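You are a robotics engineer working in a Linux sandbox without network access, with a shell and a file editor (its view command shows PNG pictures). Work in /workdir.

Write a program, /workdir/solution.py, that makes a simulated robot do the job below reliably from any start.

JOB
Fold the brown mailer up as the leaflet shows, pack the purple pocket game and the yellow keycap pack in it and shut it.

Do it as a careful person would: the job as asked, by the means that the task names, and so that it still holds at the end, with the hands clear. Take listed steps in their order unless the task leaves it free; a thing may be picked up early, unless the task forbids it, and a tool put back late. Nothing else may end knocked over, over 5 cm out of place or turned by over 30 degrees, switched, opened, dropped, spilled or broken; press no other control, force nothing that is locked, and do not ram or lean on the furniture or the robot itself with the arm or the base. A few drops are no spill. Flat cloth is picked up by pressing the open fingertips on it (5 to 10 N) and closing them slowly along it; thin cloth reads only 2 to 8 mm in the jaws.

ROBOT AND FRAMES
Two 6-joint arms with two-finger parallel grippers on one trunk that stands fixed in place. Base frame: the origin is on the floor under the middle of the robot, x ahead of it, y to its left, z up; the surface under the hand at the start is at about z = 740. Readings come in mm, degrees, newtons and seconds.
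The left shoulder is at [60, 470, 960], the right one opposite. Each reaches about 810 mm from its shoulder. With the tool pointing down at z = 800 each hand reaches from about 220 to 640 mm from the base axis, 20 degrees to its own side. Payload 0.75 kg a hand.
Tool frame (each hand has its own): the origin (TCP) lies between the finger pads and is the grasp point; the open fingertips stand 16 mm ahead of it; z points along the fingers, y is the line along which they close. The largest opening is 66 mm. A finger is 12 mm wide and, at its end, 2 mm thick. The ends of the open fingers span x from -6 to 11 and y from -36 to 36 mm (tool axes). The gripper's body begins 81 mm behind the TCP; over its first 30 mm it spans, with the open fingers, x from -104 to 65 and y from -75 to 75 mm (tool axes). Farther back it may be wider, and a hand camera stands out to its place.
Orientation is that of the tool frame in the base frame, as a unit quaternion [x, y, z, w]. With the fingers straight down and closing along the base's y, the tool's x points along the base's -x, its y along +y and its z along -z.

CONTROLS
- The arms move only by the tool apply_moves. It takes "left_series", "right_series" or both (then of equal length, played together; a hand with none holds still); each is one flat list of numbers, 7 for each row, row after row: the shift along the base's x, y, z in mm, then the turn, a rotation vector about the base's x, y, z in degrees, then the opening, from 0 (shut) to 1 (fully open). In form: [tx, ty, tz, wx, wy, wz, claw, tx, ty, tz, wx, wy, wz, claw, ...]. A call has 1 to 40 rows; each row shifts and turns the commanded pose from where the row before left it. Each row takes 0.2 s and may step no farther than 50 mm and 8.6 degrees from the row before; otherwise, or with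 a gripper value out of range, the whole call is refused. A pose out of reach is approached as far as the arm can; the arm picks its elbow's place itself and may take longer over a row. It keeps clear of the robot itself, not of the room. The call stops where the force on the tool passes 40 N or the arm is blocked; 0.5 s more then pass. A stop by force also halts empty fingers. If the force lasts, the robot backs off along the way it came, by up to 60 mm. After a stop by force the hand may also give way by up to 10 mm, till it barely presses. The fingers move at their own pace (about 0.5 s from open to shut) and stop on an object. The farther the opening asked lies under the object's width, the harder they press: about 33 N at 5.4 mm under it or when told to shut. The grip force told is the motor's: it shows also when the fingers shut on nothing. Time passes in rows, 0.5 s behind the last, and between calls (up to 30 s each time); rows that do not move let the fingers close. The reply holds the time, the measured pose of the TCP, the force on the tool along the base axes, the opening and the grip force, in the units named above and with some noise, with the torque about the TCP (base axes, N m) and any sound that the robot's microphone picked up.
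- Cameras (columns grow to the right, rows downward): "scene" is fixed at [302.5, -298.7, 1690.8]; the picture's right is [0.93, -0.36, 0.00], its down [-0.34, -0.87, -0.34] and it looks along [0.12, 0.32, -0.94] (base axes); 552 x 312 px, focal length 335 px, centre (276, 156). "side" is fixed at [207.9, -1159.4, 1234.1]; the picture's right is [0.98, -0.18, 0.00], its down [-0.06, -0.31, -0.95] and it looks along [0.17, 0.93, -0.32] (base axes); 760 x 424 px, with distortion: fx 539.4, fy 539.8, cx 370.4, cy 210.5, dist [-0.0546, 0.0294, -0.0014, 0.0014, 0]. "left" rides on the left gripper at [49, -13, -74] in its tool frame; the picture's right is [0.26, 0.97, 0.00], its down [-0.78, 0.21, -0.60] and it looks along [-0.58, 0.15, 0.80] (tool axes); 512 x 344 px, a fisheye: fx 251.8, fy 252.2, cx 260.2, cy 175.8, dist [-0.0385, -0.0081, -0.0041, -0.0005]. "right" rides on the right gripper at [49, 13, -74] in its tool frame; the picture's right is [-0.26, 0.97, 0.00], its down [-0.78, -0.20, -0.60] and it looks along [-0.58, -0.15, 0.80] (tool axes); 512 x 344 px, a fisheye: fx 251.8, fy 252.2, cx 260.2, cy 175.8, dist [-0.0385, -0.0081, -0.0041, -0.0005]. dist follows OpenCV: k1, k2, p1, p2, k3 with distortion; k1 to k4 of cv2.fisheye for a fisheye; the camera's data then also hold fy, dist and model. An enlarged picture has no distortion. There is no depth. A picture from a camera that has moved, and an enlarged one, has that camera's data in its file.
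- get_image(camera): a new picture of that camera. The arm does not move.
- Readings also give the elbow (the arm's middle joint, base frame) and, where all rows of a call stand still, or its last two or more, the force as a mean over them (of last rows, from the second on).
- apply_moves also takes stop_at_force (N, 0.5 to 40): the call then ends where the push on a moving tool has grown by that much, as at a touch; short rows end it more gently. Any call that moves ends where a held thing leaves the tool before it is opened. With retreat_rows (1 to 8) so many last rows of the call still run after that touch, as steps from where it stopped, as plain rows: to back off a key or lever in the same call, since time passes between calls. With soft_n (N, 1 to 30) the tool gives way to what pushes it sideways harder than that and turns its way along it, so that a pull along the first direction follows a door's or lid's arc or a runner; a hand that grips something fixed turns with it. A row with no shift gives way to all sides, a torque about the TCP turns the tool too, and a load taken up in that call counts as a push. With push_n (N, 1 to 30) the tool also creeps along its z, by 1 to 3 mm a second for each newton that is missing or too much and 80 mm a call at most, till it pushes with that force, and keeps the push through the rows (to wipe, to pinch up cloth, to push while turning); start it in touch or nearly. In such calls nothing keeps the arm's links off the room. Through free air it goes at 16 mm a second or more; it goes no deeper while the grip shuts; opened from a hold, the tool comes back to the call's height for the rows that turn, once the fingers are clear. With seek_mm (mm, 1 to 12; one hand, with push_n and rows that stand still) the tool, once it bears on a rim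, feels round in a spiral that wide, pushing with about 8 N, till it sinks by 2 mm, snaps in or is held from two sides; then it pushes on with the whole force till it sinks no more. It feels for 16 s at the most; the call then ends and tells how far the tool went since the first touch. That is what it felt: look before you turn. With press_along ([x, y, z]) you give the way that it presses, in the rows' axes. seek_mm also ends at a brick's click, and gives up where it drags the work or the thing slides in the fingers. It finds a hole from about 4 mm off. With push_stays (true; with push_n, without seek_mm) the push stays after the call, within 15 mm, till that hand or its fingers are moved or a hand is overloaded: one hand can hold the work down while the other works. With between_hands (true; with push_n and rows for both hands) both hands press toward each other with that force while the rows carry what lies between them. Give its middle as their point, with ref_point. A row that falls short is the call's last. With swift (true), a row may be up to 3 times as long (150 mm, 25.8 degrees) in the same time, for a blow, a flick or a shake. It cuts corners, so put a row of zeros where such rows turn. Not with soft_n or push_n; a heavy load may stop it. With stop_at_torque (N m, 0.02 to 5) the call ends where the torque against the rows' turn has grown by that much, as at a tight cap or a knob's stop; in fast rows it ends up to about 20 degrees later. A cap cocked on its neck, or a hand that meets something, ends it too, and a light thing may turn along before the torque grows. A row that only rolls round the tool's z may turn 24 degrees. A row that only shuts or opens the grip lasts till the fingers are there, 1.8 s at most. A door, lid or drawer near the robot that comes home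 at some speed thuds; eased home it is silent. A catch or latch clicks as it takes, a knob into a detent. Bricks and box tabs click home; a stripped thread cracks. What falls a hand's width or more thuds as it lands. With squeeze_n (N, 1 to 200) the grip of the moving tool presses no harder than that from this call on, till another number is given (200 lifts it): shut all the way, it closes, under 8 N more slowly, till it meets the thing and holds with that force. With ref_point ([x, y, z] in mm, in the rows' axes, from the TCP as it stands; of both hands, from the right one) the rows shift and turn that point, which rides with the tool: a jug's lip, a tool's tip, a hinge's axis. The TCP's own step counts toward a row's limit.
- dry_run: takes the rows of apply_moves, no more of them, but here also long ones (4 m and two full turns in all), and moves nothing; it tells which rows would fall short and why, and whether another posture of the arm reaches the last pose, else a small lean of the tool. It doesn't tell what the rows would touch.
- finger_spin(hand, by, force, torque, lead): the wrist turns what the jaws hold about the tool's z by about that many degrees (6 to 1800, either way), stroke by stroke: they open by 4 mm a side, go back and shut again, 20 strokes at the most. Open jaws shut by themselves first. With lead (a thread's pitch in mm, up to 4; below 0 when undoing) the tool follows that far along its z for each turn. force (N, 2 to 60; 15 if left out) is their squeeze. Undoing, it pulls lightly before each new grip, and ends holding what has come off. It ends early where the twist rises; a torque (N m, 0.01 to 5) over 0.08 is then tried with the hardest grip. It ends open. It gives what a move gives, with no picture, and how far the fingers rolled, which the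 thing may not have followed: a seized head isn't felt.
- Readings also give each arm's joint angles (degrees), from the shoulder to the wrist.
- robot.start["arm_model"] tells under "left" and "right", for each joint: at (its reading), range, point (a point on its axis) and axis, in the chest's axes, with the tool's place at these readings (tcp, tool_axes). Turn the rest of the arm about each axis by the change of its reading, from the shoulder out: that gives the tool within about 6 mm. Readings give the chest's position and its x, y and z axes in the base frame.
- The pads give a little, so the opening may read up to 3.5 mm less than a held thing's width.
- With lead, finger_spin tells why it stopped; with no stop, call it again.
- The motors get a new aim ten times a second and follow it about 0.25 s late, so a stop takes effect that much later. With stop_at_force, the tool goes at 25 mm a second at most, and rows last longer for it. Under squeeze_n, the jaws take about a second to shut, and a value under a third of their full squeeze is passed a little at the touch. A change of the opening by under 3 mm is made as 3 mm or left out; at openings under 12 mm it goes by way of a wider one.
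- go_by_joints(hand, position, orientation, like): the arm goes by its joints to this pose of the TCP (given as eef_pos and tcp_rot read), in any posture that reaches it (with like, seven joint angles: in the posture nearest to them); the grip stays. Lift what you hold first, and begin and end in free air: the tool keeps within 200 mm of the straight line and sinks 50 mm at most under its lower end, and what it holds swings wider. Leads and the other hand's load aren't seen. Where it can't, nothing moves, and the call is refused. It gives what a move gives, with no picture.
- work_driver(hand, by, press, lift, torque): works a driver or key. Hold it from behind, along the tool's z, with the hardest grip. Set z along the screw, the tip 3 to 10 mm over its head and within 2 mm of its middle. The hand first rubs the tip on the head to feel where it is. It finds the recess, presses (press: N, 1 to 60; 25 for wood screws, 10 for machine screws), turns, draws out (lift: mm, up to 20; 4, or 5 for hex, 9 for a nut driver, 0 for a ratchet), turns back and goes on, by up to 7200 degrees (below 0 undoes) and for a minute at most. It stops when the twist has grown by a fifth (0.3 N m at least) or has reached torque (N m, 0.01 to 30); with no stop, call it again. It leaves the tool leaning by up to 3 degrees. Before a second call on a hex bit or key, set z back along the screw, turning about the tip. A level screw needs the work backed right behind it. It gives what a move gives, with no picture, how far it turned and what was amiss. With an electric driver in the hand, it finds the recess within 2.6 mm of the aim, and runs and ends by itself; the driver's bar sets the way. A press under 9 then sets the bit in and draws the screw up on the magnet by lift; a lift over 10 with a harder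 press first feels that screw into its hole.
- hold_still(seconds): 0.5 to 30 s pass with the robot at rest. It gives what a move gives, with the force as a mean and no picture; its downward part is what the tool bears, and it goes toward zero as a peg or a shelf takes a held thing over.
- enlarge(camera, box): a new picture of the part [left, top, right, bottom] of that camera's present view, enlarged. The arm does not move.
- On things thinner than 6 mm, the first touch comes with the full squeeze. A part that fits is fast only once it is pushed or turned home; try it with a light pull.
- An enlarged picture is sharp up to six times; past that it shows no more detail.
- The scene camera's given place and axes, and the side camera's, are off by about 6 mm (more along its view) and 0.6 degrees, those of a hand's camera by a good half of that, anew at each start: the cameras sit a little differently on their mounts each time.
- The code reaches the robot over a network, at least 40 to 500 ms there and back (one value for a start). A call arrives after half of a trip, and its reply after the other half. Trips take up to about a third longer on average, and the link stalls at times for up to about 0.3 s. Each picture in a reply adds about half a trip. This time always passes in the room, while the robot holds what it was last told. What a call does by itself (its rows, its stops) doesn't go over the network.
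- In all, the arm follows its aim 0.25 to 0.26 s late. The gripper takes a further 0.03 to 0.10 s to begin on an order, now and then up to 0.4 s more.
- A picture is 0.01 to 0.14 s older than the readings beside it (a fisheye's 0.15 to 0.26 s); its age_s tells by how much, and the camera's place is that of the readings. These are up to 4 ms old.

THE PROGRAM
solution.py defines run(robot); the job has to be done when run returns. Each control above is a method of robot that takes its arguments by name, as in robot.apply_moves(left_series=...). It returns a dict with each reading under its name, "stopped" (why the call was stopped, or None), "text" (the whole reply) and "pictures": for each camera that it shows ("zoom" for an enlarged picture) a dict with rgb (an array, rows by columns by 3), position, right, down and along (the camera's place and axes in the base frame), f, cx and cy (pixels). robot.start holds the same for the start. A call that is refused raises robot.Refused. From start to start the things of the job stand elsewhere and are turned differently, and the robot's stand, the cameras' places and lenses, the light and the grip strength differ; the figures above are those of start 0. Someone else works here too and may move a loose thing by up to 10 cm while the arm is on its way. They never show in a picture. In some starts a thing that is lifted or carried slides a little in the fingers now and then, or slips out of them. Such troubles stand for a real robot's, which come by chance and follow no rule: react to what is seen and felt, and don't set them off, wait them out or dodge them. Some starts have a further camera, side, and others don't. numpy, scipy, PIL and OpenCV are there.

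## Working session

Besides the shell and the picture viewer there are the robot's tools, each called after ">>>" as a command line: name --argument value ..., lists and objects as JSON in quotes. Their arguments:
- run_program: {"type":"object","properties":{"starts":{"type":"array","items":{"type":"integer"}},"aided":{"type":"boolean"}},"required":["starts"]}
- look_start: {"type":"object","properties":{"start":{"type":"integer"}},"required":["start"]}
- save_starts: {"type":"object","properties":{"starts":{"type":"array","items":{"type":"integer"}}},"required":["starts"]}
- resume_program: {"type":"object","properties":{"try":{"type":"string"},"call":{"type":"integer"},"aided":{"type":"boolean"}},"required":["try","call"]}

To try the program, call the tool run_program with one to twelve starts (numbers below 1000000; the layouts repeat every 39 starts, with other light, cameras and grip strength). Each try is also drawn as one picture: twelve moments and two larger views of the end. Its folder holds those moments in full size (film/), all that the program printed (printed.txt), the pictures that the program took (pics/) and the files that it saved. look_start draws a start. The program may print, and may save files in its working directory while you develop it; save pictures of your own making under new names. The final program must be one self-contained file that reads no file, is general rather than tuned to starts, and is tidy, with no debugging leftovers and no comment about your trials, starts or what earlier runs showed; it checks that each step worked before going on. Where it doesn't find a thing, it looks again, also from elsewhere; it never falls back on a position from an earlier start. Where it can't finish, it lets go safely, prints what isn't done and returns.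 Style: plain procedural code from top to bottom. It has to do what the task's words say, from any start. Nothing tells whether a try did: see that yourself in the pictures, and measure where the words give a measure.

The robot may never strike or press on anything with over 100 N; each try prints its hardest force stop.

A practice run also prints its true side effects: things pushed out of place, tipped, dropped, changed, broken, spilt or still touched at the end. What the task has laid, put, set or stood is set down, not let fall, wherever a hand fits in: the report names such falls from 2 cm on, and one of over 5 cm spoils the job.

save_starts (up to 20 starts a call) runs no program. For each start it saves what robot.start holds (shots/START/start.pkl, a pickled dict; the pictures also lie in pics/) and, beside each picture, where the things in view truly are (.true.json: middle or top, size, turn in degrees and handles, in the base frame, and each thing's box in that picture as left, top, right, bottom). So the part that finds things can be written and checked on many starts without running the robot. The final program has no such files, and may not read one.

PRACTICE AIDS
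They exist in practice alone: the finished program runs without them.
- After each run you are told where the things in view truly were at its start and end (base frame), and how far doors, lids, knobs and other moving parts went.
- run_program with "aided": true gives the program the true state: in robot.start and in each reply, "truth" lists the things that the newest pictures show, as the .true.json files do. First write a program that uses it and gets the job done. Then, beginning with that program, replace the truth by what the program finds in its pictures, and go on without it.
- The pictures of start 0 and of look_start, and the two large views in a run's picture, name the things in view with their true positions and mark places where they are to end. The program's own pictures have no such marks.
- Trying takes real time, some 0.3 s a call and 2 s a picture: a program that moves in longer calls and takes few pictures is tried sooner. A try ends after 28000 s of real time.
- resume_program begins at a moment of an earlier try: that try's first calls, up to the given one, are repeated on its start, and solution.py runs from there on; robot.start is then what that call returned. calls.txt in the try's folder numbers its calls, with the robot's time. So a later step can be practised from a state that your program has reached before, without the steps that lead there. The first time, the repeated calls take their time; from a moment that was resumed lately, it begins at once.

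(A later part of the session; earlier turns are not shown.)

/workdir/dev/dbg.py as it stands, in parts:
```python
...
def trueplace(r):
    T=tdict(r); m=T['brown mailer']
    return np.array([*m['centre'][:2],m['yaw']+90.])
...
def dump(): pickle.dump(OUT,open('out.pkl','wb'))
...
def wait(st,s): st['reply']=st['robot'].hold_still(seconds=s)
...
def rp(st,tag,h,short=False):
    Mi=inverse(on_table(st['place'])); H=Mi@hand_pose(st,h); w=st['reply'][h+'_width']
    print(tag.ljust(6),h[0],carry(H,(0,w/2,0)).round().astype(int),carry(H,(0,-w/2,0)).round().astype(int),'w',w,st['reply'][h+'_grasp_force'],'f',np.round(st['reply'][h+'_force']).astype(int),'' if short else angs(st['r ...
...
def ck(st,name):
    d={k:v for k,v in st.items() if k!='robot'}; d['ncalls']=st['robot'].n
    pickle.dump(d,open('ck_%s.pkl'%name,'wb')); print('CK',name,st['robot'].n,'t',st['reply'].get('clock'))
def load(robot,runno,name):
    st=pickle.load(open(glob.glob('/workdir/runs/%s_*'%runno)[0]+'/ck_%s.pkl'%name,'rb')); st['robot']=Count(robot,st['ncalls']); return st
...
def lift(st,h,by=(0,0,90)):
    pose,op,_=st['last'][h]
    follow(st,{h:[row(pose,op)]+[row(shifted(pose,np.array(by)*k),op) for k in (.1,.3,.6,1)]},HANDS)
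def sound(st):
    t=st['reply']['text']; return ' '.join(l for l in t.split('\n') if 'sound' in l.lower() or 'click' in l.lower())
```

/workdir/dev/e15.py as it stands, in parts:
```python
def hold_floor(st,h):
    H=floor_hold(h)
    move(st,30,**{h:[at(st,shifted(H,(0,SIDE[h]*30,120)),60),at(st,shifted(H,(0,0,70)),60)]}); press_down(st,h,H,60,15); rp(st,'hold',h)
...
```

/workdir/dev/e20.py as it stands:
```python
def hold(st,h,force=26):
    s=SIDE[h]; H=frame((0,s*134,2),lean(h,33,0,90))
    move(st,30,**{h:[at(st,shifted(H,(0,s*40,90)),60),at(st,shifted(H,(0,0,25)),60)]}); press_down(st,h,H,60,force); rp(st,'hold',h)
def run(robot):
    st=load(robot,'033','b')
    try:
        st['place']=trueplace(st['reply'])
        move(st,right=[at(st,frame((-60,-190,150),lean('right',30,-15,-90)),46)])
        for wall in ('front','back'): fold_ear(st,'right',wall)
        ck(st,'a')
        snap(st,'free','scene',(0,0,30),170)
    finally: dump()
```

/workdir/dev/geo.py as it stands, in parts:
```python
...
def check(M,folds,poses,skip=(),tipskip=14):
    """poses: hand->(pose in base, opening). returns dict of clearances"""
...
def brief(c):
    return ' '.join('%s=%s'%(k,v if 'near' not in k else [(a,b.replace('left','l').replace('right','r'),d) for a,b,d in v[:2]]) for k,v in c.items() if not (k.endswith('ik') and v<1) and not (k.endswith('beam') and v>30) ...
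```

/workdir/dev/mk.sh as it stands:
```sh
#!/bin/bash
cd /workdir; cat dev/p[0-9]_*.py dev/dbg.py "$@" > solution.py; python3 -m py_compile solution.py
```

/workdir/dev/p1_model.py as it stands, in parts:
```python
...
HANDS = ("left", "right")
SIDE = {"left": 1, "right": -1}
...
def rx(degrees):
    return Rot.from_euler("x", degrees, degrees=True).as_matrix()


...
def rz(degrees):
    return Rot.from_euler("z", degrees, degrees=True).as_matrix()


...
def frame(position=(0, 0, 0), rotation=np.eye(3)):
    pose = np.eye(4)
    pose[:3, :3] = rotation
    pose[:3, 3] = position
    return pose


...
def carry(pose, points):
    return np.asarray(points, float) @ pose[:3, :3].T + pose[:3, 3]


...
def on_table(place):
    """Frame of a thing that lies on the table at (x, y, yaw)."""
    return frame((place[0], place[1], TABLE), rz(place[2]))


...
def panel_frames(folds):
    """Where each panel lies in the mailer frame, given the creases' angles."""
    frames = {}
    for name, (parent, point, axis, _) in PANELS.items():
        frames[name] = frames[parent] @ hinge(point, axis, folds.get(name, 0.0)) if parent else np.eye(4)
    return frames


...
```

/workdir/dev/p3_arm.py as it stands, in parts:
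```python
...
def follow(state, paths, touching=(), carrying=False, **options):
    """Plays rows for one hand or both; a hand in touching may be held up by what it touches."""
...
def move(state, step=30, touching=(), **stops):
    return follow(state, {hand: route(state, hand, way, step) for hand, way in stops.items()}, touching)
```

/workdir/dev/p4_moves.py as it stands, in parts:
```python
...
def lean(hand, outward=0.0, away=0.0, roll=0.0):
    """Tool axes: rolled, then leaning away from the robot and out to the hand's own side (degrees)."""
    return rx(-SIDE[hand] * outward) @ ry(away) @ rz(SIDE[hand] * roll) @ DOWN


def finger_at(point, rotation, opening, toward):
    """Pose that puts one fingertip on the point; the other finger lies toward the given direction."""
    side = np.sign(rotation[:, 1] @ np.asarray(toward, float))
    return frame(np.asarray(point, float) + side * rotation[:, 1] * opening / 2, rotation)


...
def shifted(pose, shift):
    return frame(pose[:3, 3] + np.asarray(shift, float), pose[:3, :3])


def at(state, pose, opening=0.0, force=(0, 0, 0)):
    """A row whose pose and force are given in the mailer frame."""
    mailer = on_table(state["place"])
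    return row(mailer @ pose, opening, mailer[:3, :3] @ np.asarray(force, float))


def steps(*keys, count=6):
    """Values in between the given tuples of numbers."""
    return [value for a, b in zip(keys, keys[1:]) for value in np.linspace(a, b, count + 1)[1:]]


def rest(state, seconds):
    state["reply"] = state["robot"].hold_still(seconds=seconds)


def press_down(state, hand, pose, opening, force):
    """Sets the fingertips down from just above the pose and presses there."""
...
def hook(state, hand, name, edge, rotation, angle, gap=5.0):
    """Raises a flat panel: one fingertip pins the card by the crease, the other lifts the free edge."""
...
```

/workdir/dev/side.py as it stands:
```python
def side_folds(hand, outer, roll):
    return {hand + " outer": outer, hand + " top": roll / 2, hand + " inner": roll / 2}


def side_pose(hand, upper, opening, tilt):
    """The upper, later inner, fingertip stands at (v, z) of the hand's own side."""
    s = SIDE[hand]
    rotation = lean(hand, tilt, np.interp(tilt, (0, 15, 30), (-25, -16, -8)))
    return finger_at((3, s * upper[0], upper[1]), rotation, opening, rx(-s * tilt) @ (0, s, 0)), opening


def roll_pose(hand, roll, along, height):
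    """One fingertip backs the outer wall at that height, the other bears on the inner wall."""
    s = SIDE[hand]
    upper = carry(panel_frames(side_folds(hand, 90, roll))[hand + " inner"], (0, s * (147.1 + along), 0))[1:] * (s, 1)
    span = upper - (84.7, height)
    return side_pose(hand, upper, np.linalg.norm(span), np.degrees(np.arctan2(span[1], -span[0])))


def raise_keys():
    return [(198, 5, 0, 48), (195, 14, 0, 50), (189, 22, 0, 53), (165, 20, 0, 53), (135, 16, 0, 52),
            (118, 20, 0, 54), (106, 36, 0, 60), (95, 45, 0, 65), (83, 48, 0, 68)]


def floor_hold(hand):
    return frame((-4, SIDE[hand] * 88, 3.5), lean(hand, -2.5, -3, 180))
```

>>> resume_program --try "033_start20" --call 62 --aided true

```text
start 20: the program ran to its end; ended at 208 s after 12 calls; force stops 0; side effects: mailer left side is still touched; picture: runs/041_start20/film.png
truly, at the start (base frame, mm): brown mailer middle [316.0, -14.0, 741.0], turned -88.0 degrees; purple pocket game middle [437.0, 232.0, 748.0], turned 35.0 degrees; brown mailer inside top [320.0, -14.0, 743.0], turned -88.0 degrees; yellow keycap pack middle [402.0, -379.0, 748.0], turned -41.0 degrees; brown mailer left outer wall middle [313.0, 98.0, 741.0], turned to -0.0 degrees (shut 90.0, open 0.0); brown mailer left wall top middle [312.0, 130.0, 741.0], turned to 0.0 degrees (shut 90.0, open 0.0); brown mailer left inner wall middle [311.0, 161.0, 741.0], turned to 0.0 degrees (shut 90.0, open 0.0); brown mailer left back ear middle [392.0, 91.0, 741.0], turned to 0.0 degrees (shut 90.0, open 0.0); brown mailer right inner wall middle [321.0, -189.0, 741.0], turned to 0.0 degrees (shut 90.0, open 0.0); brown mailer left front ear middle [233.0, 86.0, 741.0], turned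 to -0.0 degrees (shut 90.0, open 0.0); brown mailer right wall top middle [320.0, -158.0, 741.0], turned to 0.0 degrees (shut 90.0, open 0.0); brown mailer right back ear middle [399.0, -115.0, 741.0], turned to 0.0 degrees (shut 90.0, open 0.0); brown mailer back wall middle [397.0, -12.0, 741.0], turned to -0.0 degrees (shut 90.0, open 0.0); brown mailer left lid wing middle [474.0, 83.0, 741.0], turned to 0.0 degrees (shut 90.0, open 0.0); brown mailer right outer wall middle [319.0, -126.0, 741.0], turned to -0.0 degrees (shut 90.0, open 0.0); brown mailer right lid wing middle [480.0, -102.0, 741.0], turned to 0.0 degrees (shut 90.0, open 0.0)
truly, at the end (base frame, mm): brown mailer middle [385.0, 0.0, 742.0], turned -83.0 degrees; purple pocket game middle [437.0, 232.0, 748.0], turned 35.0 degrees; brown mailer inside top [389.0, 0.0, 743.0], turned -83.0 degrees; yellow keycap pack middle [402.0, -379.0, 748.0], turned -41.0 degrees; brown mailer left wall top middle [367.0, 143.0, 741.0], turned to 1.3 degrees (shut 90.0, open 0.0); brown mailer left outer wall middle [371.0, 111.0, 741.0], turned to -0.2 degrees (shut 90.0, open 0.0); brown mailer left inner wall middle [364.0, 174.0, 742.0], turned to 0.6 degrees (shut 90.0, open 0.0); brown mailer left back ear middle [430.0, 109.0, 768.0], turned to -11.2 degrees (shut 90.0, open 0.0); brown mailer left front ear middle [316.0, 95.0, 768.0], turned to -6.1 degrees (shut 90.0, open 0.0); brown mailer right inner wall middle [407.0, -174.0, 743.0], turned to 1.2 degrees (shut 90.0, open 0.0); brown mailer right wall top middle [403.0, -143.0, 742.0], turned to 1.2 degrees (shut 90.0, open 0.0); brown mailer right back ear middle [454.0, -95.0, 768.0], turned to -6.5 degrees (shut 90.0, open 0.0); brown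 mailer right lid wing middle [453.0, -85.0, 850.0], turned to 3.6 degrees (shut 90.0, open 0.0); brown mailer right outer wall middle [399.0, -111.0, 742.0], turned to 0.0 degrees (shut 90.0, open 0.0); brown mailer left lid wing middle [431.0, 99.0, 850.0], turned to 1.0 degrees (shut 90.0, open 0.0); brown mailer right front ear middle [344.0, -109.0, 769.0], turned to 2.6 degrees (shut 90.0, open 0.0)
truly, parts that move: brown mailer left outer wall turns from 90 (shut) to 0 (open) degrees: -0 at the start, -0.2 to -0 on the way, -0.2 at the end; brown mailer left wall top turns from 90 (shut) to 0 (open) degrees: 0 at the start, 0 to 1.3 on the way, 1.3 at the end; brown mailer left inner wall turns from 90 (shut) to 0 (open) degrees: 0 at the start, 0 to 0.6 on the way, 0.6 at the end; brown mailer left back ear turns from 90 (shut) to 0 (open) degrees: 0 at the start, -11.3 to 0 on the way, -11.2 at the end; brown mailer right inner wall turns from 90 (shut) to 0 (open) degrees: 0 at the start, 0 to 1.3 on the way, 1.2 at the end; brown mailer left front ear turns from 90 (shut) to 0 (open) degrees: -0 at the start, -6.1 to -0 on the way, -6.1 at the end; brown mailer right wall top turns from 90 (shut) to 0 (open) degrees: 0 at the start, 0 to 1.3 on the way, 1.2 at the end; brown mailer right back ear turns from 90 (shut) to 0 (open) degrees: 0 at the start, -11.3 to 0 on the way, -6.5 at the end
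pinch  r [-56 -50  37] [-44 -52  37] w 12.7 0.1 f [-2 -2  0] [16] [386   0 742] 7.0 t0 F:109 lfe:-6 lbe:-11 lt:1 lw:1 rfe:5 rbe:-11 rt:1 ri:1 
free   r [ -57 -165   69] [ -22 -169   69] w 35.0 0.0 f [ 2  1 -2] [16] [387   0 742] 8.0 t0 lfe:-6 lbe:-11 lt:1 lw:1 rfe:2 rbe:-11 rt:1 ri:1 rw:6 
pinch  r [ 42 -54  38] [ 57 -54  38] w 14.8 0.0 f [-1 -2  0] [16] [386   0 742] 8.0 t0 B:101 lfe:-6 lbe:-11 lt:1 rfe:2 rbe:-6 rt:1 rw:3 
free   r [  21 -169   67] [  56 -169   67] w 35.0 0.0 f [ 2  1 -2] [16] [385   0 742] 7.0 t0 lfe:-6 lbe:-11 lt:1 lw:1 rfe:2 rbe:-6 rt:1 ri:1 rw:3 
CK a 73 t 207.5
```

```bash
cd /workdir/dev; cat > ears.py <<'E'
def ear_pose(hand, wall, inner, outer, v, z=38, tilt=66, trail=0):
    """Jaws from the side; the fingertips stand inner and outer mm inside the wall's middle plane."""
    sign, yaw = {"front": (-1, 7 + trail), "back": (1, -0.6 * trail)}[wall]
    rotation = rz(SIDE[hand] * yaw) @ lean(hand, tilt, 0, -90)
    return finger_at((sign * (52.5 - inner), SIDE[hand] * v, z), rotation, inner - outer, (sign, 0, 0)), inner - outer


def ear_keys():
    keys = []
    for angle in range(-30, 91, 10):
        radius, height, tilt, trail, opening = (np.interp(angle, (35, 90), ends) for ends in
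                                                ((41, 33), (17, 38), (50, 66), (15, 0), (20, 48)))
        inner = radius * np.sin(np.radians(angle))
        keys.append((inner, inner - opening, 81.5 + radius * np.cos(np.radians(angle)), height, tilt, trail))
    return keys


def fold_ear(state, hand, wall):
    def key(*values):
        return at(state, *ear_pose(hand, wall, *values))

    arc = ear_keys()
    move(state, **{hand: [key(-22, -42, 165, 60, 50, 15), key(-22, -42, 125, 20, 50, 15)]}); state['robot'].get_image(camera='scene')
    follow(state, {hand: [key(*k) for k in arc[:9]]}, HANDS); rp(state,'50',hand)
    follow(state, {hand: [key(*k) for k in arc[9:]]}, HANDS); rp(state,'90',hand)
    inward = steps(arc[-1][:3], (31, -14, 70), (25, -6, 60), (19, -1.5, 53), (12.3, -1.5, 52), count=3)
    follow(state, {hand: [key(*k) for k in inward]}, HANDS); rp(state,'pinch',hand)
    rest(state, 4)
    outward = steps(inward[-1], (26, -1.5, 56), (33, -1.5, 72), (33, -1.5, 84), (30, -4, 110), count=3)
    follow(state, {hand: [key(*k) for k in outward] + [key(30, -4, 140, 50), key(30, -4, 170, 70)]}, HANDS); rp(state,'free',hand)


E
cat > t.py <<'E'
exec(open('/workdir/dev/geo.py').read()); exec(open('/workdir/dev/ears.py').read())
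for h,o in (('left','right'),):
  s=SIDE[h]; M=on_table((385,0,0)); H=M@frame((0,-s*134,2),lean(o,33,0,90))
  for wall in('front','back'):
    for k in [(-22, -42, 165, 60, 50, 15)]+ear_keys()[::2]:
        e=np.degrees(np.arctan2(k[0]-1.5,k[2]-80)); F={'front':88,'back':88,h+' '+wall+' ear':e}
        if wall=='back': F[h+' front ear']=93
        p,op=ear_pose(h,wall,*k); c=check(M,F,{h:(M@p,op),o:(H,60)},skip=[h+' '+wall+' ear',wall])
        print(wall,np.round(k[:4]),round(e),brief({a:b for a,b in c.items() if a[0]!=o[0] and a!='hands'}))
E
python3 t.py; ./mk.sh dev/side.py dev/ears.py dev/e20.py
```

```text
front [-22 -42 165  60] -15 l q=[41, 18, 145, 143, 36, -167] l beam=27 l near=[(135, 'l back ear', 'f+1'), (137, 'l wing', 'f+1')]
front [-20. -40. 117.  17.] -31 l ik=1.0 l q=[48, 30, 136, 153, 37, -171] l beam=19 l near=[(117, 'l back ear', 'f+1'), (121, 'l wing', 'rail')]
front [ -7. -27. 122.  17.] -12 l q=[46, 31, 135, 151, 37, -171] l near=[(105, 'l back ear', 'f+1'), (112, 'l wing', 'house')]
front [  7. -13. 122.  17.] 8 l q=[44, 31, 133, 148, 36, -169] l near=[(91, 'l back ear', 'f+1'), (98, 'l wing', 'house')]
front [ 20.   0. 117.  17.] 27 l q=[43, 32, 130, 145, 35, -167] l near=[(77, 'l back ear', 'f+1'), (85, 'l wing', 'house')]
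front [ 30.   2. 106.  23.] 47 l q=[41, 34, 128, 139, 40, -166] l near=[(67, 'l back ear', 'f+1'), (72, 'l wing', 'f+1')]
front [34. -4. 94. 30.] 67 l q=[39, 37, 126, 132, 48, -165] l near=[(61, 'l back ear', 'f+1'), (62, 'l wing', 'f+1')]
front [ 33. -15.  82.  38.] 87 l q=[37, 40, 124, 127, 55, -165] l near=[(55, 'l back ear', 'f+1'), (56, 'l wing', 'f+1')]
back [-22 -42 165  60] -15 l q=[18, 41, 93, 63, 58, -123] l near=[(60, 'l wing', 'f-1'), (99, 'lid', 'f-1')]
back [-20. -40. 117.  17.] -31 l q=[24, 49, 87, 68, 53, -123] l near=[(23, 'l wing', 'house'), (55, 'lid', 'house')]
back [ -7. -27. 122.  17.] -12 l q=[24, 47, 91, 69, 52, -126] l near=[(25, 'l wing', 'house'), (58, 'flap', 'house')]
back [  7. -13. 122.  17.] 8 l q=[25, 46, 95, 71, 51, -128] l near=[(24, 'l wing', 'house'), (56, 'flap', 'house')]
back [ 20.   0. 117.  17.] 27 l q=[26, 44, 98, 73, 50, -130] l near=[(18, 'l wing', 'house'), (49, 'flap', 'house')]
back [ 30.   2. 106.  23.] 47 l q=[27, 44, 100, 82, 50, -135] l near=[(20, 'l wing', 'house'), (41, 'lid', 'f+1')]
back [34. -4. 94. 30.] 67 l q=[27, 45, 102, 91, 53, -141] l near=[(20, 'l wing', 'f+1'), (30, 'lid', 'f+1')]
back [ 33. -15.  82.  38.] 87 l q=[27, 47, 102, 100, 55, -146] l near=[(17, 'l wing', 'f+1'), (23, 'lid', 'f+1')]
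```

```bash
cd /workdir/dev; sed -i 's/(-1, 7 + trail)/(-1, 7 + 0.4 * trail)/' ears.py; ./mk.sh dev/side.py dev/ears.py dev/e20.py
```

```text
(no output)
```

>>> resume_program --try "033_start20" --call 62 --aided true

```text
start 20: the program ran to its end; ended at 211 s after 16 calls; force stops 0; side effects: mailer left side is still touched; picture: runs/042_start20/film.png
truly, at the start (base frame, mm): brown mailer middle [316.0, -14.0, 741.0], turned -88.0 degrees; purple pocket game middle [437.0, 232.0, 748.0], turned 35.0 degrees; brown mailer inside top [320.0, -14.0, 743.0], turned -88.0 degrees; yellow keycap pack middle [402.0, -379.0, 748.0], turned -41.0 degrees; brown mailer left outer wall middle [313.0, 98.0, 741.0], turned to -0.0 degrees (shut 90.0, open 0.0); brown mailer left wall top middle [312.0, 130.0, 741.0], turned to 0.0 degrees (shut 90.0, open 0.0); brown mailer left inner wall middle [311.0, 161.0, 741.0], turned to 0.0 degrees (shut 90.0, open 0.0); brown mailer left back ear middle [392.0, 91.0, 741.0], turned to 0.0 degrees (shut 90.0, open 0.0); brown mailer right inner wall middle [321.0, -189.0, 741.0], turned to 0.0 degrees (shut 90.0, open 0.0); brown mailer left front ear middle [233.0, 86.0, 741.0], turned to -0.0 degrees (shut 90.0, open 0.0); brown mailer right wall top middle [320.0, -158.0, 741.0], turned to 0.0 degrees (shut 90.0, open 0.0); brown mailer right back ear middle [399.0, -115.0, 741.0], turned to 0.0 degrees (shut 90.0, open 0.0); brown mailer back wall middle [397.0, -12.0, 741.0], turned to -0.0 degrees (shut 90.0, open 0.0); brown mailer left lid wing middle [474.0, 83.0, 741.0], turned to 0.0 degrees (shut 90.0, open 0.0); brown mailer right outer wall middle [319.0, -126.0, 741.0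], turned to -0.0 degrees (shut 90.0, open 0.0); brown mailer right lid wing middle [480.0, -102.0, 741.0], turned to 0.0 degrees (shut 90.0, open 0.0)
truly, at the end (base frame, mm): brown mailer middle [379.0, -2.0, 742.0], turned -85.0 degrees; purple pocket game middle [437.0, 232.0, 748.0], turned 35.0 degrees; brown mailer inside top [383.0, -2.0, 743.0], turned -85.0 degrees; yellow keycap pack middle [402.0, -379.0, 748.0], turned -41.0 degrees; brown mailer left wall top middle [366.0, 141.0, 741.0], turned to 1.2 degrees (shut 90.0, open 0.0); brown mailer left outer wall middle [369.0, 110.0, 741.0], turned to -0.1 degrees (shut 90.0, open 0.0); brown mailer left inner wall middle [364.0, 172.0, 742.0], turned to 0.6 degrees (shut 90.0, open 0.0); brown mailer left back ear middle [428.0, 105.0, 768.0], turned to -11.2 degrees (shut 90.0, open 0.0); brown mailer left front ear middle [313.0, 95.0, 768.0], turned to -6.1 degrees (shut 90.0, open 0.0); brown mailer right inner wall middle [395.0, -176.0, 742.0], turned to -0.0 degrees (shut 90.0, open 0.0); brown mailer right wall top middle [392.0, -145.0, 742.0], turned to 0.0 degrees (shut 90.0, open 0.0); brown mailer right lid wing middle [443.0, -89.0, 850.0], turned to 6.3 degrees (shut 90.0, open 0.0); brown mailer right outer wall middle [389.0, -114.0, 742.0], turned to 0.0 degrees (shut 90.0, open 0.0); brown mailer right back ear middle [417.0, -77.0, 770.0], turned to 93.3 degrees (shut 90.0, open 0.0); brown mailer left lid wing middle [428.0, 95.0, 850.0], turned to 1.0 degrees (shut 90.0, open 0.0); brown mailer right front ear middle [354.0, -83.0, 770.0], turned to 93.6 degrees (shut 90.0, open 0.0)
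truly, parts that move: brown mailer left outer wall turns from 90 (shut) to 0 (open) degrees: -0 at the start, -0.1 to 0.2 on the way, -0.1 at the end; brown mailer left wall top turns from 90 (shut) to 0 (open) degrees: 0 at the start, 0 to 1.2 on the way, 1.2 at the end; brown mailer left inner wall turns from 90 (shut) to 0 (open) degrees: 0 at the start, 0 to 0.6 on the way, 0.6 at the end; brown mailer left back ear turns from 90 (shut) to 0 (open) degrees: 0 at the start, -11.3 to 0 on the way, -11.2 at the end; brown mailer right inner wall turns from 90 (shut) to 0 (open) degrees: 0 at the start, 0 to 0 on the way, -0 at the end; brown mailer left front ear turns from 90 (shut) to 0 (open) degrees: -0 at the start, -6.1 to -0 on the way, -6.1 at the end; brown mailer right wall top turns from 90 (shut) to 0 (open) degrees: 0 at the start, 0 to 0 on the way, 0 at the end; brown mailer right back ear turns from 90 (shut) to 0 (open) degrees: 0 at the start, -11.3 to 160.3 on the way, 93.3 at the end
50     r [ -50 -102   23] [ -23 -107   23] w 27.7 0.1 f [-2 -2  1] [16] [380  -2 742] 5.0 t0 F:87 lfe:-6 lbe:-11 lt:1 lw:1 rfe:52 rbe:-11 
90     r [-67 -77  38] [-19 -83  37] w 48.5 0.0 f [-3 -3  1] [16] [380  -2 742] 5.0 t0 F:86 lfe:-6 lbe:-11 lt:1 lw:1 rfe:88 rbe:-11 
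pinch  r [-55 -52  36] [-42 -53  36] w 12.5 0.9 f [ 0 -1 -2] [16] [380  -2 742] 5.0 t0 F:88 B:87 lfe:-6 lbe:-11 lt:1 lw:1 rfe:160 rbe:-11 
free   r [ -58 -165   68] [ -23 -169   68] w 35.0 0.1 f [ 3  0 -3] [16] [380  -2 742] 5.0 t0 lfe:-6 lbe:-11 lt:1 lw:1 rfe:93 rbe:-11 rw:6 
50     r [  24 -108   19] [  51 -105   18] w 27.4 0.2 f [ 6  1 -3] [16] [380  -2 742] 5.0 t0 lfe:-6 lbe:-11 lt:1 lw:1 rfe:93 rbe:51 rw:6 
90     r [ 21 -83  37] [ 69 -83  37] w 48.3 0.0 f [ 4  1 -2] [16] [380  -2 742] 5.0 t0 B:87 lfe:-6 lbe:-11 lt:1 rfe:93 rbe:87 rw:6 
pinch  r [ 44 -54  37] [ 56 -54  37] w 12.3 0.5 f [ 5  1 -2] [16] [380  -2 742] 5.0 t0 B:86 lfe:-6 lbe:-11 lt:1 rfe:93 rbe:160 rw:6 
free   r [  20 -169   66] [  56 -168   66] w 35.1 0.1 f [ 3  1 -4] [16] [379  -2 742] 5.0 t0 lfe:-6 lbe:-11 lt:1 lw:1 rfe:93 rbe:93 rw:6 
CK a 77 t 211.3
```

```bash
cd /workdir/dev
sed -i "s/; rp(state,'50',hand)//; s/; rp(state,'90',hand)//" ears.py
cat > e21.py <<'E'
def hold(st,h,force=26):
    s=SIDE[h]; H=frame((0,s*134,2),lean(h,33,0,90))
    move(st,30,**{h:[at(st,shifted(H,(0,s*40,90)),60),at(st,shifted(H,(0,0,25)),60)]}); press_down(st,h,H,60,force); rp(st,'hold',h)
def side(st,h):
    s=SIDE[h]; R=lean(h,0,-3,180)
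    move(st,30,**{h:[at(st,frame((-10,s*185,100),R),66)]}); st['robot'].get_image(camera='scene')
    hook(st,h,h+' inner',(0,s*201.7),R,29,gap=6); ck(st,h+'a')
    S=lambda v,z,op,t: at(st,*side_pose(h,(v,z),op,t))
    move(st,30,**{h:[at(st,frame((-10,s*200,100),R),0),S(215,70,0,46),S(210,12,0,46)]})
    K=raise_keys()
    follow(st,{h:[S(*k) for k in steps((210,12,0,46),(207,7,0,46),*K[:3],count=3)]},HANDS); rp(st,'edge',h)
    follow(st,{h:[S(*k) for k in steps(*K[2:5],count=5)]},HANDS); rp(st,'under',h)
    follow(st,{h:[S(*k) for k in steps(*K[4:],count=4)]},HANDS); rp(st,'up',h); ck(st,h+'b')
    follow(st,{h:[S(*k) for k in steps(K[-1],(86,58,12,68),(80,72,26,68),(66,89,45,62),count=3)]},HANDS); rp(st,'open',h)
    Q=lambda *k: at(st,*roll_pose(h,*k))
    follow(st,{h:[Q(*k) for k in steps((40,30,49),(65,32,46),(90,31,42),count=5)]},HANDS); rp(st,'90',h); ck(st,h+'c')
    follow(st,{h:[Q(*k) for k in steps((90,31,42),(115,30,38),(135,30,35),count=5)]},HANDS); rp(st,'135',h)
    follow(st,{h:[Q(*k) for k in steps((135,30,35),(160,33,29),count=5)]},HANDS); rp(st,'160',h)
    follow(st,{h:[Q(*k) for k in steps((160,33,29),(174,36,23),count=5)]},HANDS); rp(st,'174',h); print(sound(st))
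    pose=roll_pose(h,180,37,21.6)[0]
    follow(st,{h:[at(st,pose,4)]*4},HANDS,squeeze_n=12); rp(st,'pinch',h); print(sound(st)); ck(st,h+'d'); wait(st,4)
    follow(st,{h:[at(st,pose,30)]*4},HANDS,squeeze_n=200); rp(st,'free',h)
def run(robot):
    st=load(robot,'042','a')
    try:
        st['place']=trueplace(st['reply'])
        hold(st,'right',20); lift(st,'left',(0,40,90))
        move(st,left=[at(st,frame((-60,190,150),lean('left',30,-15,-90)),46)])
        for wall in ('front','back'): fold_ear(st,'left',wall)
        ck(st,'a')
        side(st,'left')
    finally: dump()
E
./mk.sh dev/side.py dev/ears.py dev/e21.py
```

```text
(no output)
```

>>> resume_program --try "042_start20" --call 77 --aided true

```text
start 20: the program ran to its end; ended at 339 s after 39 calls; force stops 1, the hardest at 40 N; side effects: mailer right side is still touched; mailer left inner is still touched; picture: runs/043_start20/film.png
truly, at the start (base frame, mm): brown mailer middle [316.0, -14.0, 741.0], turned -88.0 degrees; purple pocket game middle [437.0, 232.0, 748.0], turned 35.0 degrees; brown mailer inside top [320.0, -14.0, 743.0], turned -88.0 degrees; yellow keycap pack middle [402.0, -379.0, 748.0], turned -41.0 degrees; brown mailer left outer wall middle [313.0, 98.0, 741.0], turned to -0.0 degrees (shut 90.0, open 0.0); brown mailer left wall top middle [312.0, 130.0, 741.0], turned to 0.0 degrees (shut 90.0, open 0.0); brown mailer left inner wall middle [311.0, 161.0, 741.0], turned to 0.0 degrees (shut 90.0, open 0.0); brown mailer left back ear middle [392.0, 91.0, 741.0], turned to 0.0 degrees (shut 90.0, open 0.0); brown mailer right inner wall middle [321.0, -189.0, 741.0], turned to 0.0 degrees (shut 90.0, open 0.0); brown mailer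 left front ear middle [233.0, 86.0, 741.0], turned to -0.0 degrees (shut 90.0, open 0.0); brown mailer right wall top middle [320.0, -158.0, 741.0], turned to 0.0 degrees (shut 90.0, open 0.0); brown mailer right back ear middle [399.0, -115.0, 741.0], turned to 0.0 degrees (shut 90.0, open 0.0); brown mailer back wall middle [397.0, -12.0, 741.0], turned to -0.0 degrees (shut 90.0, open 0.0); brown mailer left lid wing middle [474.0, 83.0, 741.0], turned to 0.0 degrees (shut 90.0, open 0.0); brown mailer right outer wall middle [319.0, -126.0, 741.0], turned to -0.0 degrees (shut 90.0, open 0.0); brown mailer right lid wing middle [480.0, -102.0, 741.0], turned to 0.0 degrees (shut 90.0, open 0.0)
truly, at the end (base frame, mm): brown mailer middle [381.0, -42.0, 752.0], turned -76.0 degrees; purple pocket game middle [437.0, 232.0, 748.0], turned 35.0 degrees; brown mailer inside top [385.0, -41.0, 753.0], turned -76.0 degrees; brown mailer right outer wall middle [408.0, -150.0, 742.0], turned to 7.2 degrees (shut 90.0, open 0.0); brown mailer left outer wall middle [362.0, 35.0, 791.0], turned to 91.3 degrees (shut 90.0, open 0.0); brown mailer right wall top middle [416.0, -181.0, 742.0], turned to 0.9 degrees (shut 90.0, open 0.0); brown mailer right front ear middle [369.0, -129.0, 771.0], turned to 92.8 degrees (shut 90.0, open 0.0); brown mailer left back ear middle [400.0, 39.0, 793.0], turned to 93.9 degrees (shut 90.0, open 0.0); brown mailer left wall top middle [364.0, 30.0, 822.0], turned to 7.5 degrees (shut 90.0, open 0.0); brown mailer right back ear middle [437.0, -112.0, 774.0], turned to 92.6 degrees (shut 90.0, open 0.0); brown mailer left front ear middle [332.0, 19.0, 790.0], turned to 103.2 degrees (shut 90.0, open 0.0); brown mailer right inner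 wall middle [423.0, -211.0, 742.0], turned to -0.0 degrees (shut 90.0, open 0.0); brown mailer left inner wall middle [368.0, 11.0, 846.0], turned to 25.3 degrees (shut 90.0, open 0.0); brown mailer left lid wing middle [440.0, 55.0, 867.0], turned to 0.9 degrees (shut 90.0, open 0.0); brown mailer front wall middle [328.0, -58.0, 780.0], turned to 84.6 degrees (shut 90.0, open 0.0); brown mailer back wall middle [440.0, -30.0, 779.0], turned to 75.0 degrees (shut 90.0, open 0.0)
truly, parts that move: brown mailer left outer wall turns from 90 (shut) to 0 (open) degrees: -0 at the start, -0.1 to 94.2 on the way, 91.3 at the end; brown mailer left wall top turns from 90 (shut) to 0 (open) degrees: 0 at the start, -0.4 to 9.1 on the way, 7.5 at the end; brown mailer left inner wall turns from 90 (shut) to 0 (open) degrees: 0 at the start, 0 to 31.1 on the way, 25.3 at the end; brown mailer left back ear turns from 90 (shut) to 0 (open) degrees: 0 at the start, -11.3 to 159.3 on the way, 93.9 at the end; brown mailer right inner wall turns from 90 (shut) to 0 (open) degrees: 0 at the start, 0 to 0 on the way, -0 at the end; brown mailer left front ear turns from 90 (shut) to 0 (open) degrees: -0 at the start, -6.1 to 167.6 on the way, 103.2 at the end; brown mailer right wall top turns from 90 (shut) to 0 (open) degrees: 0 at the start, 0 to 9.3 on the way, 0.9 at the end; brown mailer right back ear turns from 90 (shut) to 0 (open) degrees: 0 at the start, -11.3 to 160.3 on the way, 92.6 at the end
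 rt:1 rw:6 
pinch  l [-43  52  37] [-55  51  37] w 12.5 1.2 f [ 0 -1 -3] [16] [380  -2 742] 5.0 t0 F:88 B:86 lfe:161 lbe:-11 lt:1 rfe:93 rbe:93 rt:1 rw:6 
free   l [-23 170  73] [-58 166  73] w 35.7 0.1 f [-2  1  0] [16] [380  -2 742] 5.0 t0 B:86 lfe:93 lbe:-11 lt:1 lw:1 rfe:93 rbe:93 rt:1 rw:6 
pinch  l [54 55 37] [41 54 37] w 13.1 0.9 f [ 1  1 -1] [16] [380  -2 742] 5.0 t0 B:89 lfe:93 lbe:159 lt:1 lw:1 rfe:93 rbe:93 rt:1 rw:6 
free   l [ 56 171  71] [ 21 171  71] w 35.0 0.0 f [ 0  0 -1] [16] [380  -2 742] 5.0 t0 B:87 lfe:93 lbe:92 lt:1 lw:0 rfe:93 rbe:93 rt:1 rw:6 
CK a 96 t 275.2
hook left inner (143.3 1.0) (209.0 -1.7) (146.3 1.0) (201.1 -1.3) (145.8 1.8) (193.0 27.7) 31.1 rest 12.8 [381.  -3.   5.]
CK lefta 104 t 296.9
edge   l [  4 192  22] [  4 192  22] w 0.0 18.5 f [-3  4  0] [16] [381  -3 741] 5.0 t0 B:87 lfe:93 lbe:92 lt:7 li:24 lw:0 rfe:93 rbe:93 rt:1 rw:6 
under  l [  1 136  15] [  1 136  15] w 0.0 17.8 f [ 0  0 -2] [16] [380  -4 757] 5.0 t11 F:85 B:87 lfe:93 lbe:92 lo:6 lt:3 li:20 rfe:93 rbe:93 ro:10 rt:1 rw:6 
up     l [ 3 85 46] [ 3 85 46] w 0.0 18.7 f [-1  3 -2] [16] [380  -6 763] 5.0 t15 B:87 lfe:93 lbe:92 lo:31 lt:5 li:22 lw:0 rfe:93 rbe:93 ro:14 rt:1 rw:6 
CK leftb 108 t 317.0
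open   l [ 4 89 47] [ 4 67 86] w 45.2 0.1 f [ 0  1 -3] [16] [381 -13 789] 5.0 t28 F:85 B:86 lfe:93 lbe:92 lo:24 lt:1 li:15 rfe:93 rbe:92 ro:18 rt:9 rw:7 
90     l [17 98 44] [17 60 66] w 43.9 0.1 f [-4 25 13] [16] [390 -16 778] 2.0 t26 F:85 B:75 lfe:93 lbe:92 lo:59 li:14 rfe:93 rbe:92 ro:26 rt:2 rw:15 
CK leftc 110 t 323.1
135    l [ 18 101  37] [19 75 41] w 26.4 0.1 f [-4 25  7] [16] [390 -11 764] 2.0 t16 F:85 B:75 lfe:147 lbe:103 lo:93 lt:4 li:19 rfe:93 rbe:92 ro:15 rt:2 rw:15 
160    l [ 23 109  34] [24 82 36] w 27.4 0.1 f [0 4 3] [16] [392 -12 760] 2.0 t13 F:85 lfe:167 lbe:107 lo:94 lt:9 li:27 lw:0 rfe:93 rbe:92 ro:12 rt:1 rw:15 stopped in row 4 (left hand): the force on the tool passed its limit at 40 N (the readings are from after the stop); the commanded pose is now the measured one
174    l [ 3 74 36] [ 3 61 37] w 13.1 0.0 f [ 0 -1  0] [16] [381 -40 754] 13.0 t9 F:84 B:75 lfe:105 lbe:94 lo:91 lt:8 li:26 lw:0 rfe:92 rbe:92 ro:8 rt:0 

pinch  l [ 3 71 37] [ 3 67 37] w 4.2 0.0 f [-1  1 -1] [16] [381 -41 754] 14.0 t8 F:84 B:75 lfe:104 lbe:93 lo:91 lt:8 li:26 lw:0 rfe:92 rbe:92 ro:8 rt:0 

CK leftd 114 t 332.3
free   l [ 3 86 35] [ 3 56 36] w 30.2 0.0 f [-1  4  1] [16] [381 -42 752] 14.0 t7 F:84 B:75 lfe:103 lbe:93 lo:91 lt:7 li:25 lw:0 rfe:92 rbe:92 ro:7 rt:0
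```

```bash
cd /workdir/dev
python3 - <<'E'
s=open('e21.py').read()
s=s[:s.index('def run')]+'''def hold_floor(st,h,force=22):
    H=floor_hold(h)
    move(st,30,**{h:[at(st,shifted(H,(0,SIDE[h]*30,120)),60),at(st,shifted(H,(0,0,70)),60)]}); press_down(st,h,H,60,force); rp(st,'hold',h)
def run(robot):
    st=load(robot,'043','a')
    try:
        st['place']=trueplace(st['reply'])
        lift(st,'right',(0,-30,90)); hold_floor(st,'right')
        side(st,'left')
    finally: dump()
'''
open('e22.py','w').write(s)
E
./mk.sh dev/side.py dev/ears.py dev/e22.py
```

```text
(no output)
```

>>> resume_program --try "043_start20" --call 96 --aided true

```text
start 20: the program ran to its end; ended at 360 s after 24 calls; force stops 0; side effects: mailer is still touched; mailer left inner is still touched; picture: runs/044_start20/film.png
truly, at the start (base frame, mm): brown mailer middle [316.0, -14.0, 741.0], turned -88.0 degrees; purple pocket game middle [437.0, 232.0, 748.0], turned 35.0 degrees; brown mailer inside top [320.0, -14.0, 743.0], turned -88.0 degrees; yellow keycap pack middle [402.0, -379.0, 748.0], turned -41.0 degrees; brown mailer left outer wall middle [313.0, 98.0, 741.0], turned to -0.0 degrees (shut 90.0, open 0.0); brown mailer left wall top middle [312.0, 130.0, 741.0], turned to 0.0 degrees (shut 90.0, open 0.0); brown mailer left inner wall middle [311.0, 161.0, 741.0], turned to 0.0 degrees (shut 90.0, open 0.0); brown mailer left back ear middle [392.0, 91.0, 741.0], turned to 0.0 degrees (shut 90.0, open 0.0); brown mailer right inner wall middle [321.0, -189.0, 741.0], turned to 0.0 degrees (shut 90.0, open 0.0); brown mailer left front ear middle [233.0, 86.0, 741.0], turned to -0.0 degrees (shut 90.0, open 0.0); brown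 mailer right wall top middle [320.0, -158.0, 741.0], turned to 0.0 degrees (shut 90.0, open 0.0); brown mailer right back ear middle [399.0, -115.0, 741.0], turned to 0.0 degrees (shut 90.0, open 0.0); brown mailer back wall middle [397.0, -12.0, 741.0], turned to -0.0 degrees (shut 90.0, open 0.0); brown mailer left lid wing middle [474.0, 83.0, 741.0], turned to 0.0 degrees (shut 90.0, open 0.0); brown mailer right outer wall middle [319.0, -126.0, 741.0], turned to -0.0 degrees (shut 90.0, open 0.0); brown mailer right lid wing middle [480.0, -102.0, 741.0], turned to 0.0 degrees (shut 90.0, open 0.0)
truly, at the end (base frame, mm): brown mailer middle [381.0, -7.0, 741.0], turned -86.0 degrees; purple pocket game middle [437.0, 232.0, 748.0], turned 35.0 degrees; brown mailer inside top [385.0, -7.0, 743.0], turned -86.0 degrees; yellow keycap pack middle [402.0, -379.0, 748.0], turned -41.0 degrees; brown mailer left wall top middle [376.0, 73.0, 798.0], turned to 96.9 degrees (shut 90.0, open 0.0); brown mailer left outer wall middle [376.0, 76.0, 770.0], turned to 88.9 degrees (shut 90.0, open 0.0); brown mailer left inner wall middle [377.0, 60.0, 772.0], turned to 63.7 degrees (shut 90.0, open 0.0); brown mailer left front ear middle [345.0, 71.0, 770.0], turned to 89.3 degrees (shut 90.0, open 0.0); brown mailer right front ear middle [355.0, -88.0, 770.0], turned to 93.5 degrees (shut 90.0, open 0.0); brown mailer right outer wall middle [389.0, -119.0, 742.0], turned to 0.2 degrees (shut 90.0, open 0.0); brown mailer right back ear middle [418.0, -84.0, 770.0], turned to 93.1 degrees (shut 90.0, open 0.0); brown mailer left back ear middle [408.0, 75.0, 770.0], turned to 89.3 degrees (shut 90.0, open 0.0); brown mailer right wall top middle [391.0, -151.0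, 742.0], turned to 1.1 degrees (shut 90.0, open 0.0); brown mailer right inner wall middle [393.0, -182.0, 742.0], turned to -0.0 degrees (shut 90.0, open 0.0); brown mailer left lid wing middle [436.0, 89.0, 850.0], turned to 0.9 degrees (shut 90.0, open 0.0); brown mailer front wall middle [327.0, -11.0, 770.0], turned to 85.8 degrees (shut 90.0, open 0.0)
truly, parts that move: brown mailer left outer wall turns from 90 (shut) to 0 (open) degrees: -0 at the start, -0.1 to 90.6 on the way, 88.9 at the end; brown mailer left wall top turns from 90 (shut) to 0 (open) degrees: 0 at the start, -0.5 to 97.3 on the way, 96.9 at the end; brown mailer left inner wall turns from 90 (shut) to 0 (open) degrees: 0 at the start, 0 to 67.1 on the way, 63.7 at the end; brown mailer left back ear turns from 90 (shut) to 0 (open) degrees: 0 at the start, -11.2 to 159.3 on the way, 89.3 at the end; brown mailer right inner wall turns from 90 (shut) to 0 (open) degrees: 0 at the start, 0 to 0 on the way, -0 at the end; brown mailer left front ear turns from 90 (shut) to 0 (open) degrees: -0 at the start, -6.1 to 161.2 on the way, 89.3 at the end; brown mailer right wall top turns from 90 (shut) to 0 (open) degrees: 0 at the start, 0 to 1.4 on the way, 1.1 at the end; brown mailer right back ear turns from 90 (shut) to 0 (open) degrees: 0 at the start, 0 to 93.3 on the way, 93.1 at the end
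hold   r [  -5 -119    4] [ -5 -59   1] w 60.0 0.1 f [ 2  1 18] [16] [380  -3 741] 5.0 t0 F:85 B:86 lt:1 lw:0 rfe:93 rbe:93 rt:1 rw:6 
hook left inner (143.3 1.8) (208.2 -1.0) (146.2 1.4) (200.7 -1.0) (145.8 1.5) (192.6 27.2) 30.9 rest 12.7 [380.  -4.   4.]
CK lefta 108 t 317.9
edge   l [  3 191  22] [  3 191  22] w 0.0 18.5 f [ 0  4 -1] [16] [380  -4 741] 4.0 t0 F:85 B:86 lbe:92 lt:6 li:23 rfe:93 rbe:93 rt:1 rw:6 
under  l [  6 141  13] [  6 141  13] w 0.0 18.4 f [-3 11  2] [16] [380  -5 741] 4.0 t0 F:85 B:85 lfe:93 lbe:92 lo:14 lt:15 li:34 rfe:93 rbe:93 rt:1 
up     l [ 2 84 45] [ 2 84 45] w 0.0 17.8 f [ 0  2 -2] [16] [381  -8 741] 4.0 t0 F:85 lfe:93 lbe:92 lo:86 lt:2 li:15 lw:0 rfe:93 rbe:93 rt:1 
CK leftb 112 t 337.6
open   l [ 3 87 48] [ 3 66 88] w 44.6 0.0 f [ 0  2 -1] [16] [381  -8 741] 4.0 t0 F:85 lfe:93 lbe:92 lo:90 lt:6 li:20 lw:0 rfe:93 rbe:93 rt:1 
90     l [ 4 84 44] [ 4 46 67] w 44.8 1.3 f [0 1 2] [16] [381  -8 741] 4.0 t0 F:85 lfe:93 lbe:92 lo:90 lt:46 li:36 lw:0 rfe:93 rbe:93 rt:1 
CK leftc 114 t 343.8
135    l [ 4 82 39] [ 4 52 45] w 30.2 0.3 f [ 2 -4  1] [16] [381  -8 741] 4.0 t0 F:85 lfe:89 lbe:89 lo:88 lt:96 li:33 lw:0 rfe:93 rbe:93 rt:1 
160    l [ 3 79 35] [ 3 59 36] w 19.8 2.5 f [-1  0  1] [16] [381  -8 741] 4.0 t0 F:85 lfe:89 lbe:89 lo:88 lt:97 li:60 lw:0 rfe:93 rbe:93 rt:1 
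174    l [ 3 78 35] [ 3 61 36] w 17.3 13.1 f [-1 -1  5] [16] [381  -7 741] 4.0 t0 F:85 lfe:89 lbe:89 lo:88 lt:94 li:66 lw:0 rfe:93 rbe:93 rt:1 

pinch  l [ 4 78 35] [ 4 61 35] w 17.3 11.6 f [ 0 -4 10] [16] [381  -7 741] 4.0 t0 F:85 lfe:89 lbe:89 lo:88 lt:94 li:66 lw:0 rfe:93 rbe:93 rt:1 

CK leftd 118 t 353.2
free   l [ 3 90 29] [ 2 58 29] w 31.2 1.5 f [-1 -2  1] [16] [381  -7 741] 4.0 t0 F:85 lfe:89 lbe:89 lo:88 lt:96 li:63 lw:0 rfe:93 rbe:93 rt:1
```

```bash
cd /workdir/dev
cat > side.py <<'E'
def side_pose(hand, upper, opening, tilt):
    """The upper, later inner, fingertip stands at (v, z) of the hand's own side."""
    s = SIDE[hand]
    rotation = lean(hand, tilt, np.interp(tilt, (0, 15, 30), (-25, -16, -8)))
    return finger_at((3, s * upper[0], upper[1]), rotation, opening, rx(-s * tilt) @ (0, s, 0)), opening


def inner_spot(outer, top, inner, along):
    """(v, z) of a point on the inner wall's outer face, that far from its crease."""
    frames = panel_frames({"left outer": outer, "left top": top, "left inner": inner})
    return carry(frames["left inner"], (0, 147.1 + along, 0))[1:]


def carry_pose(hand, outer, top, inner, opening, tilt):
    """The upper finger bears the inner wall's free edge, and further on its face."""
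    slope = np.radians(max(outer + top + inner, 113 - tilt))
    tip = inner_spot(outer, top, inner, 54.6) - 12 * np.array([np.cos(slope), np.sin(slope)])
    return side_pose(hand, tip, opening, tilt)


def roll_pose(hand, top, inner, along, height):
    """One fingertip backs the outer wall at that height, the other bears on the inner wall."""
    upper = inner_spot(90, top, inner, along)
    span = upper - (84.7, height)
    return side_pose(hand, upper, np.linalg.norm(span), np.degrees(np.arctan2(span[1], -span[0])))


CARRY_KEYS = [(0, 1, 15, 0, 48), (3, 5, 21, 0, 50), (15, 9, 24, 0, 54), (35, 14, 28, 10, 56), (60, 23, 32, 45, 52),
              (80, 31, 36, 60, 45), (88, 40, 40, 58, 32)]


def floor_hold(hand):
    return frame((-4, SIDE[hand] * 88, 3.5), lean(hand, -2.5, -3, 180))


E
cat > t.py <<'E'
exec(open('/workdir/dev/geo.py').read()); exec(open('/workdir/dev/side.py').read())
h='left';o='right';s=1
M=on_table((385,0,0)); F={'front':85,'back':86}
for k in ('left','right'): F[k+' front ear']=F[k+' back ear']=92
H=M@floor_hold(o); skip=[h+x for x in(' inner',)]
L=[(k,*carry_pose(h,*k),k[:3]) for k in CARRY_KEYS]
for k in ((45,45,43,44),(65,45,43,38),(85,45,43,31),(92,58,43,23),(85,80,42,18),(80,98,38,22),(90,90,42,17)): L.append((k,*roll_pose(h,*k),(90,*k[:2])))
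for tag,pose,op,f in L:
    c=check(M,{**F,h+' outer':f[0],h+' top':f[1],h+' inner':f[2]},{h:(M@pose,op),o:(H,60)},skip=skip)
    print(tag,round(op),pose[1:3,3].round(),round(np.degrees(np.arctan2(-pose[1,2],-pose[2,2]))),brief({a:b for a,b in c.items() if a[0]!=o[0]}))
E
python3 t.py
```

```text
(0, 1, 15, 0, 48) 0 [195.   4.] 48 l q=[21, 35, 126, 104, 41, -72] l table=8 l near=[(55, 'l top', 'f-1'), (111, 'l wing', 'rail')] hands=222
(3, 5, 21, 0, 50) 0 [190.  20.] 50 l q=[21, 33, 126, 103, 42, -70] l near=[(56, 'l top', 'f-1'), (63, 'l outer', 'f-1')] hands=212
(15, 9, 24, 0, 54) 0 [176.  48.] 54 l q=[22, 30, 126, 103, 45, -67] l near=[(56, 'l top', 'f+1'), (62, 'l outer', 'f+1')] hands=190
(35, 14, 28, 10, 56) 10 [148.  76.] 56 l q=[26, 27, 125, 104, 44, -62] l near=[(47, 'l top', 'f+1'), (54, 'l outer', 'f+1')] hands=155
(60, 23, 32, 45, 52) 45 [110.  79.] 52 l q=[33, 27, 120, 101, 36, -53] l near=[(24, 'l top', 'f+1'), (29, 'l outer', 'f+1')] hands=104
(80, 31, 36, 60, 45) 60 [77. 67.] 45 l q=[39, 29, 113, 89, 27, -38] l near=[(14, 'l outer', 'f+1'), (14, 'l top', 'f+1')] hands=65
(88, 40, 40, 58, 32) 58 [64. 59.] 32 l q=[44, 30, 104, 45, 23, 8] l near=[(10, 'l outer', 'f+1'), (12, 'l top', 'f+1')] hands=50
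(45, 45, 43, 44) 54 [60. 54.] 23 l q=[49, 31, 100, 13, 25, 40] l near=[(6, 'l outer', 'f+1'), (8, 'l top', 'f+1')] hands=40
(65, 45, 43, 38) 50 [60. 43.] 12 l q=[55, 34, 95, -15, 32, 68] l near=[(0, 'flap', 'house'), (4, 'l outer', 'f+1')] hands=30
(85, 45, 43, 31) 42 [64. 32.] 2 l q=[59, 38, 91, -30, 40, 80] l near=[(0, 'flap', 'house'), (2, 'l outer', 'f+1')] hands=11
(92, 58, 43, 23) 31 [69. 22.] -2 l q=[60, 41, 89, -33, 44, 82] l near=[(0, 'flap', 'house'), (0, 'l outer', 'f+1')] hands=1
(85, 80, 42, 18) 21 [74. 19.] 3 l q=[58, 38, 94, -31, 37, 82] l near=[(0, 'flap', 'house'), (0, 'lid', 'house')] hands=15
(80, 98, 38, 22) 11 [79. 22.] -1 l q=[59, 39, 93, -34, 41, 83] l near=[(0, 'flap', 'house'), (1, 'l outer', 'f+1')] hands=13
(90, 90, 42, 17) 10 [80. 17.] -2 l q=[59, 40, 91, -34, 42, 83] l near=[(0, 'flap', 'house'), (0, 'l outer', 'f+1')] hands=11
```

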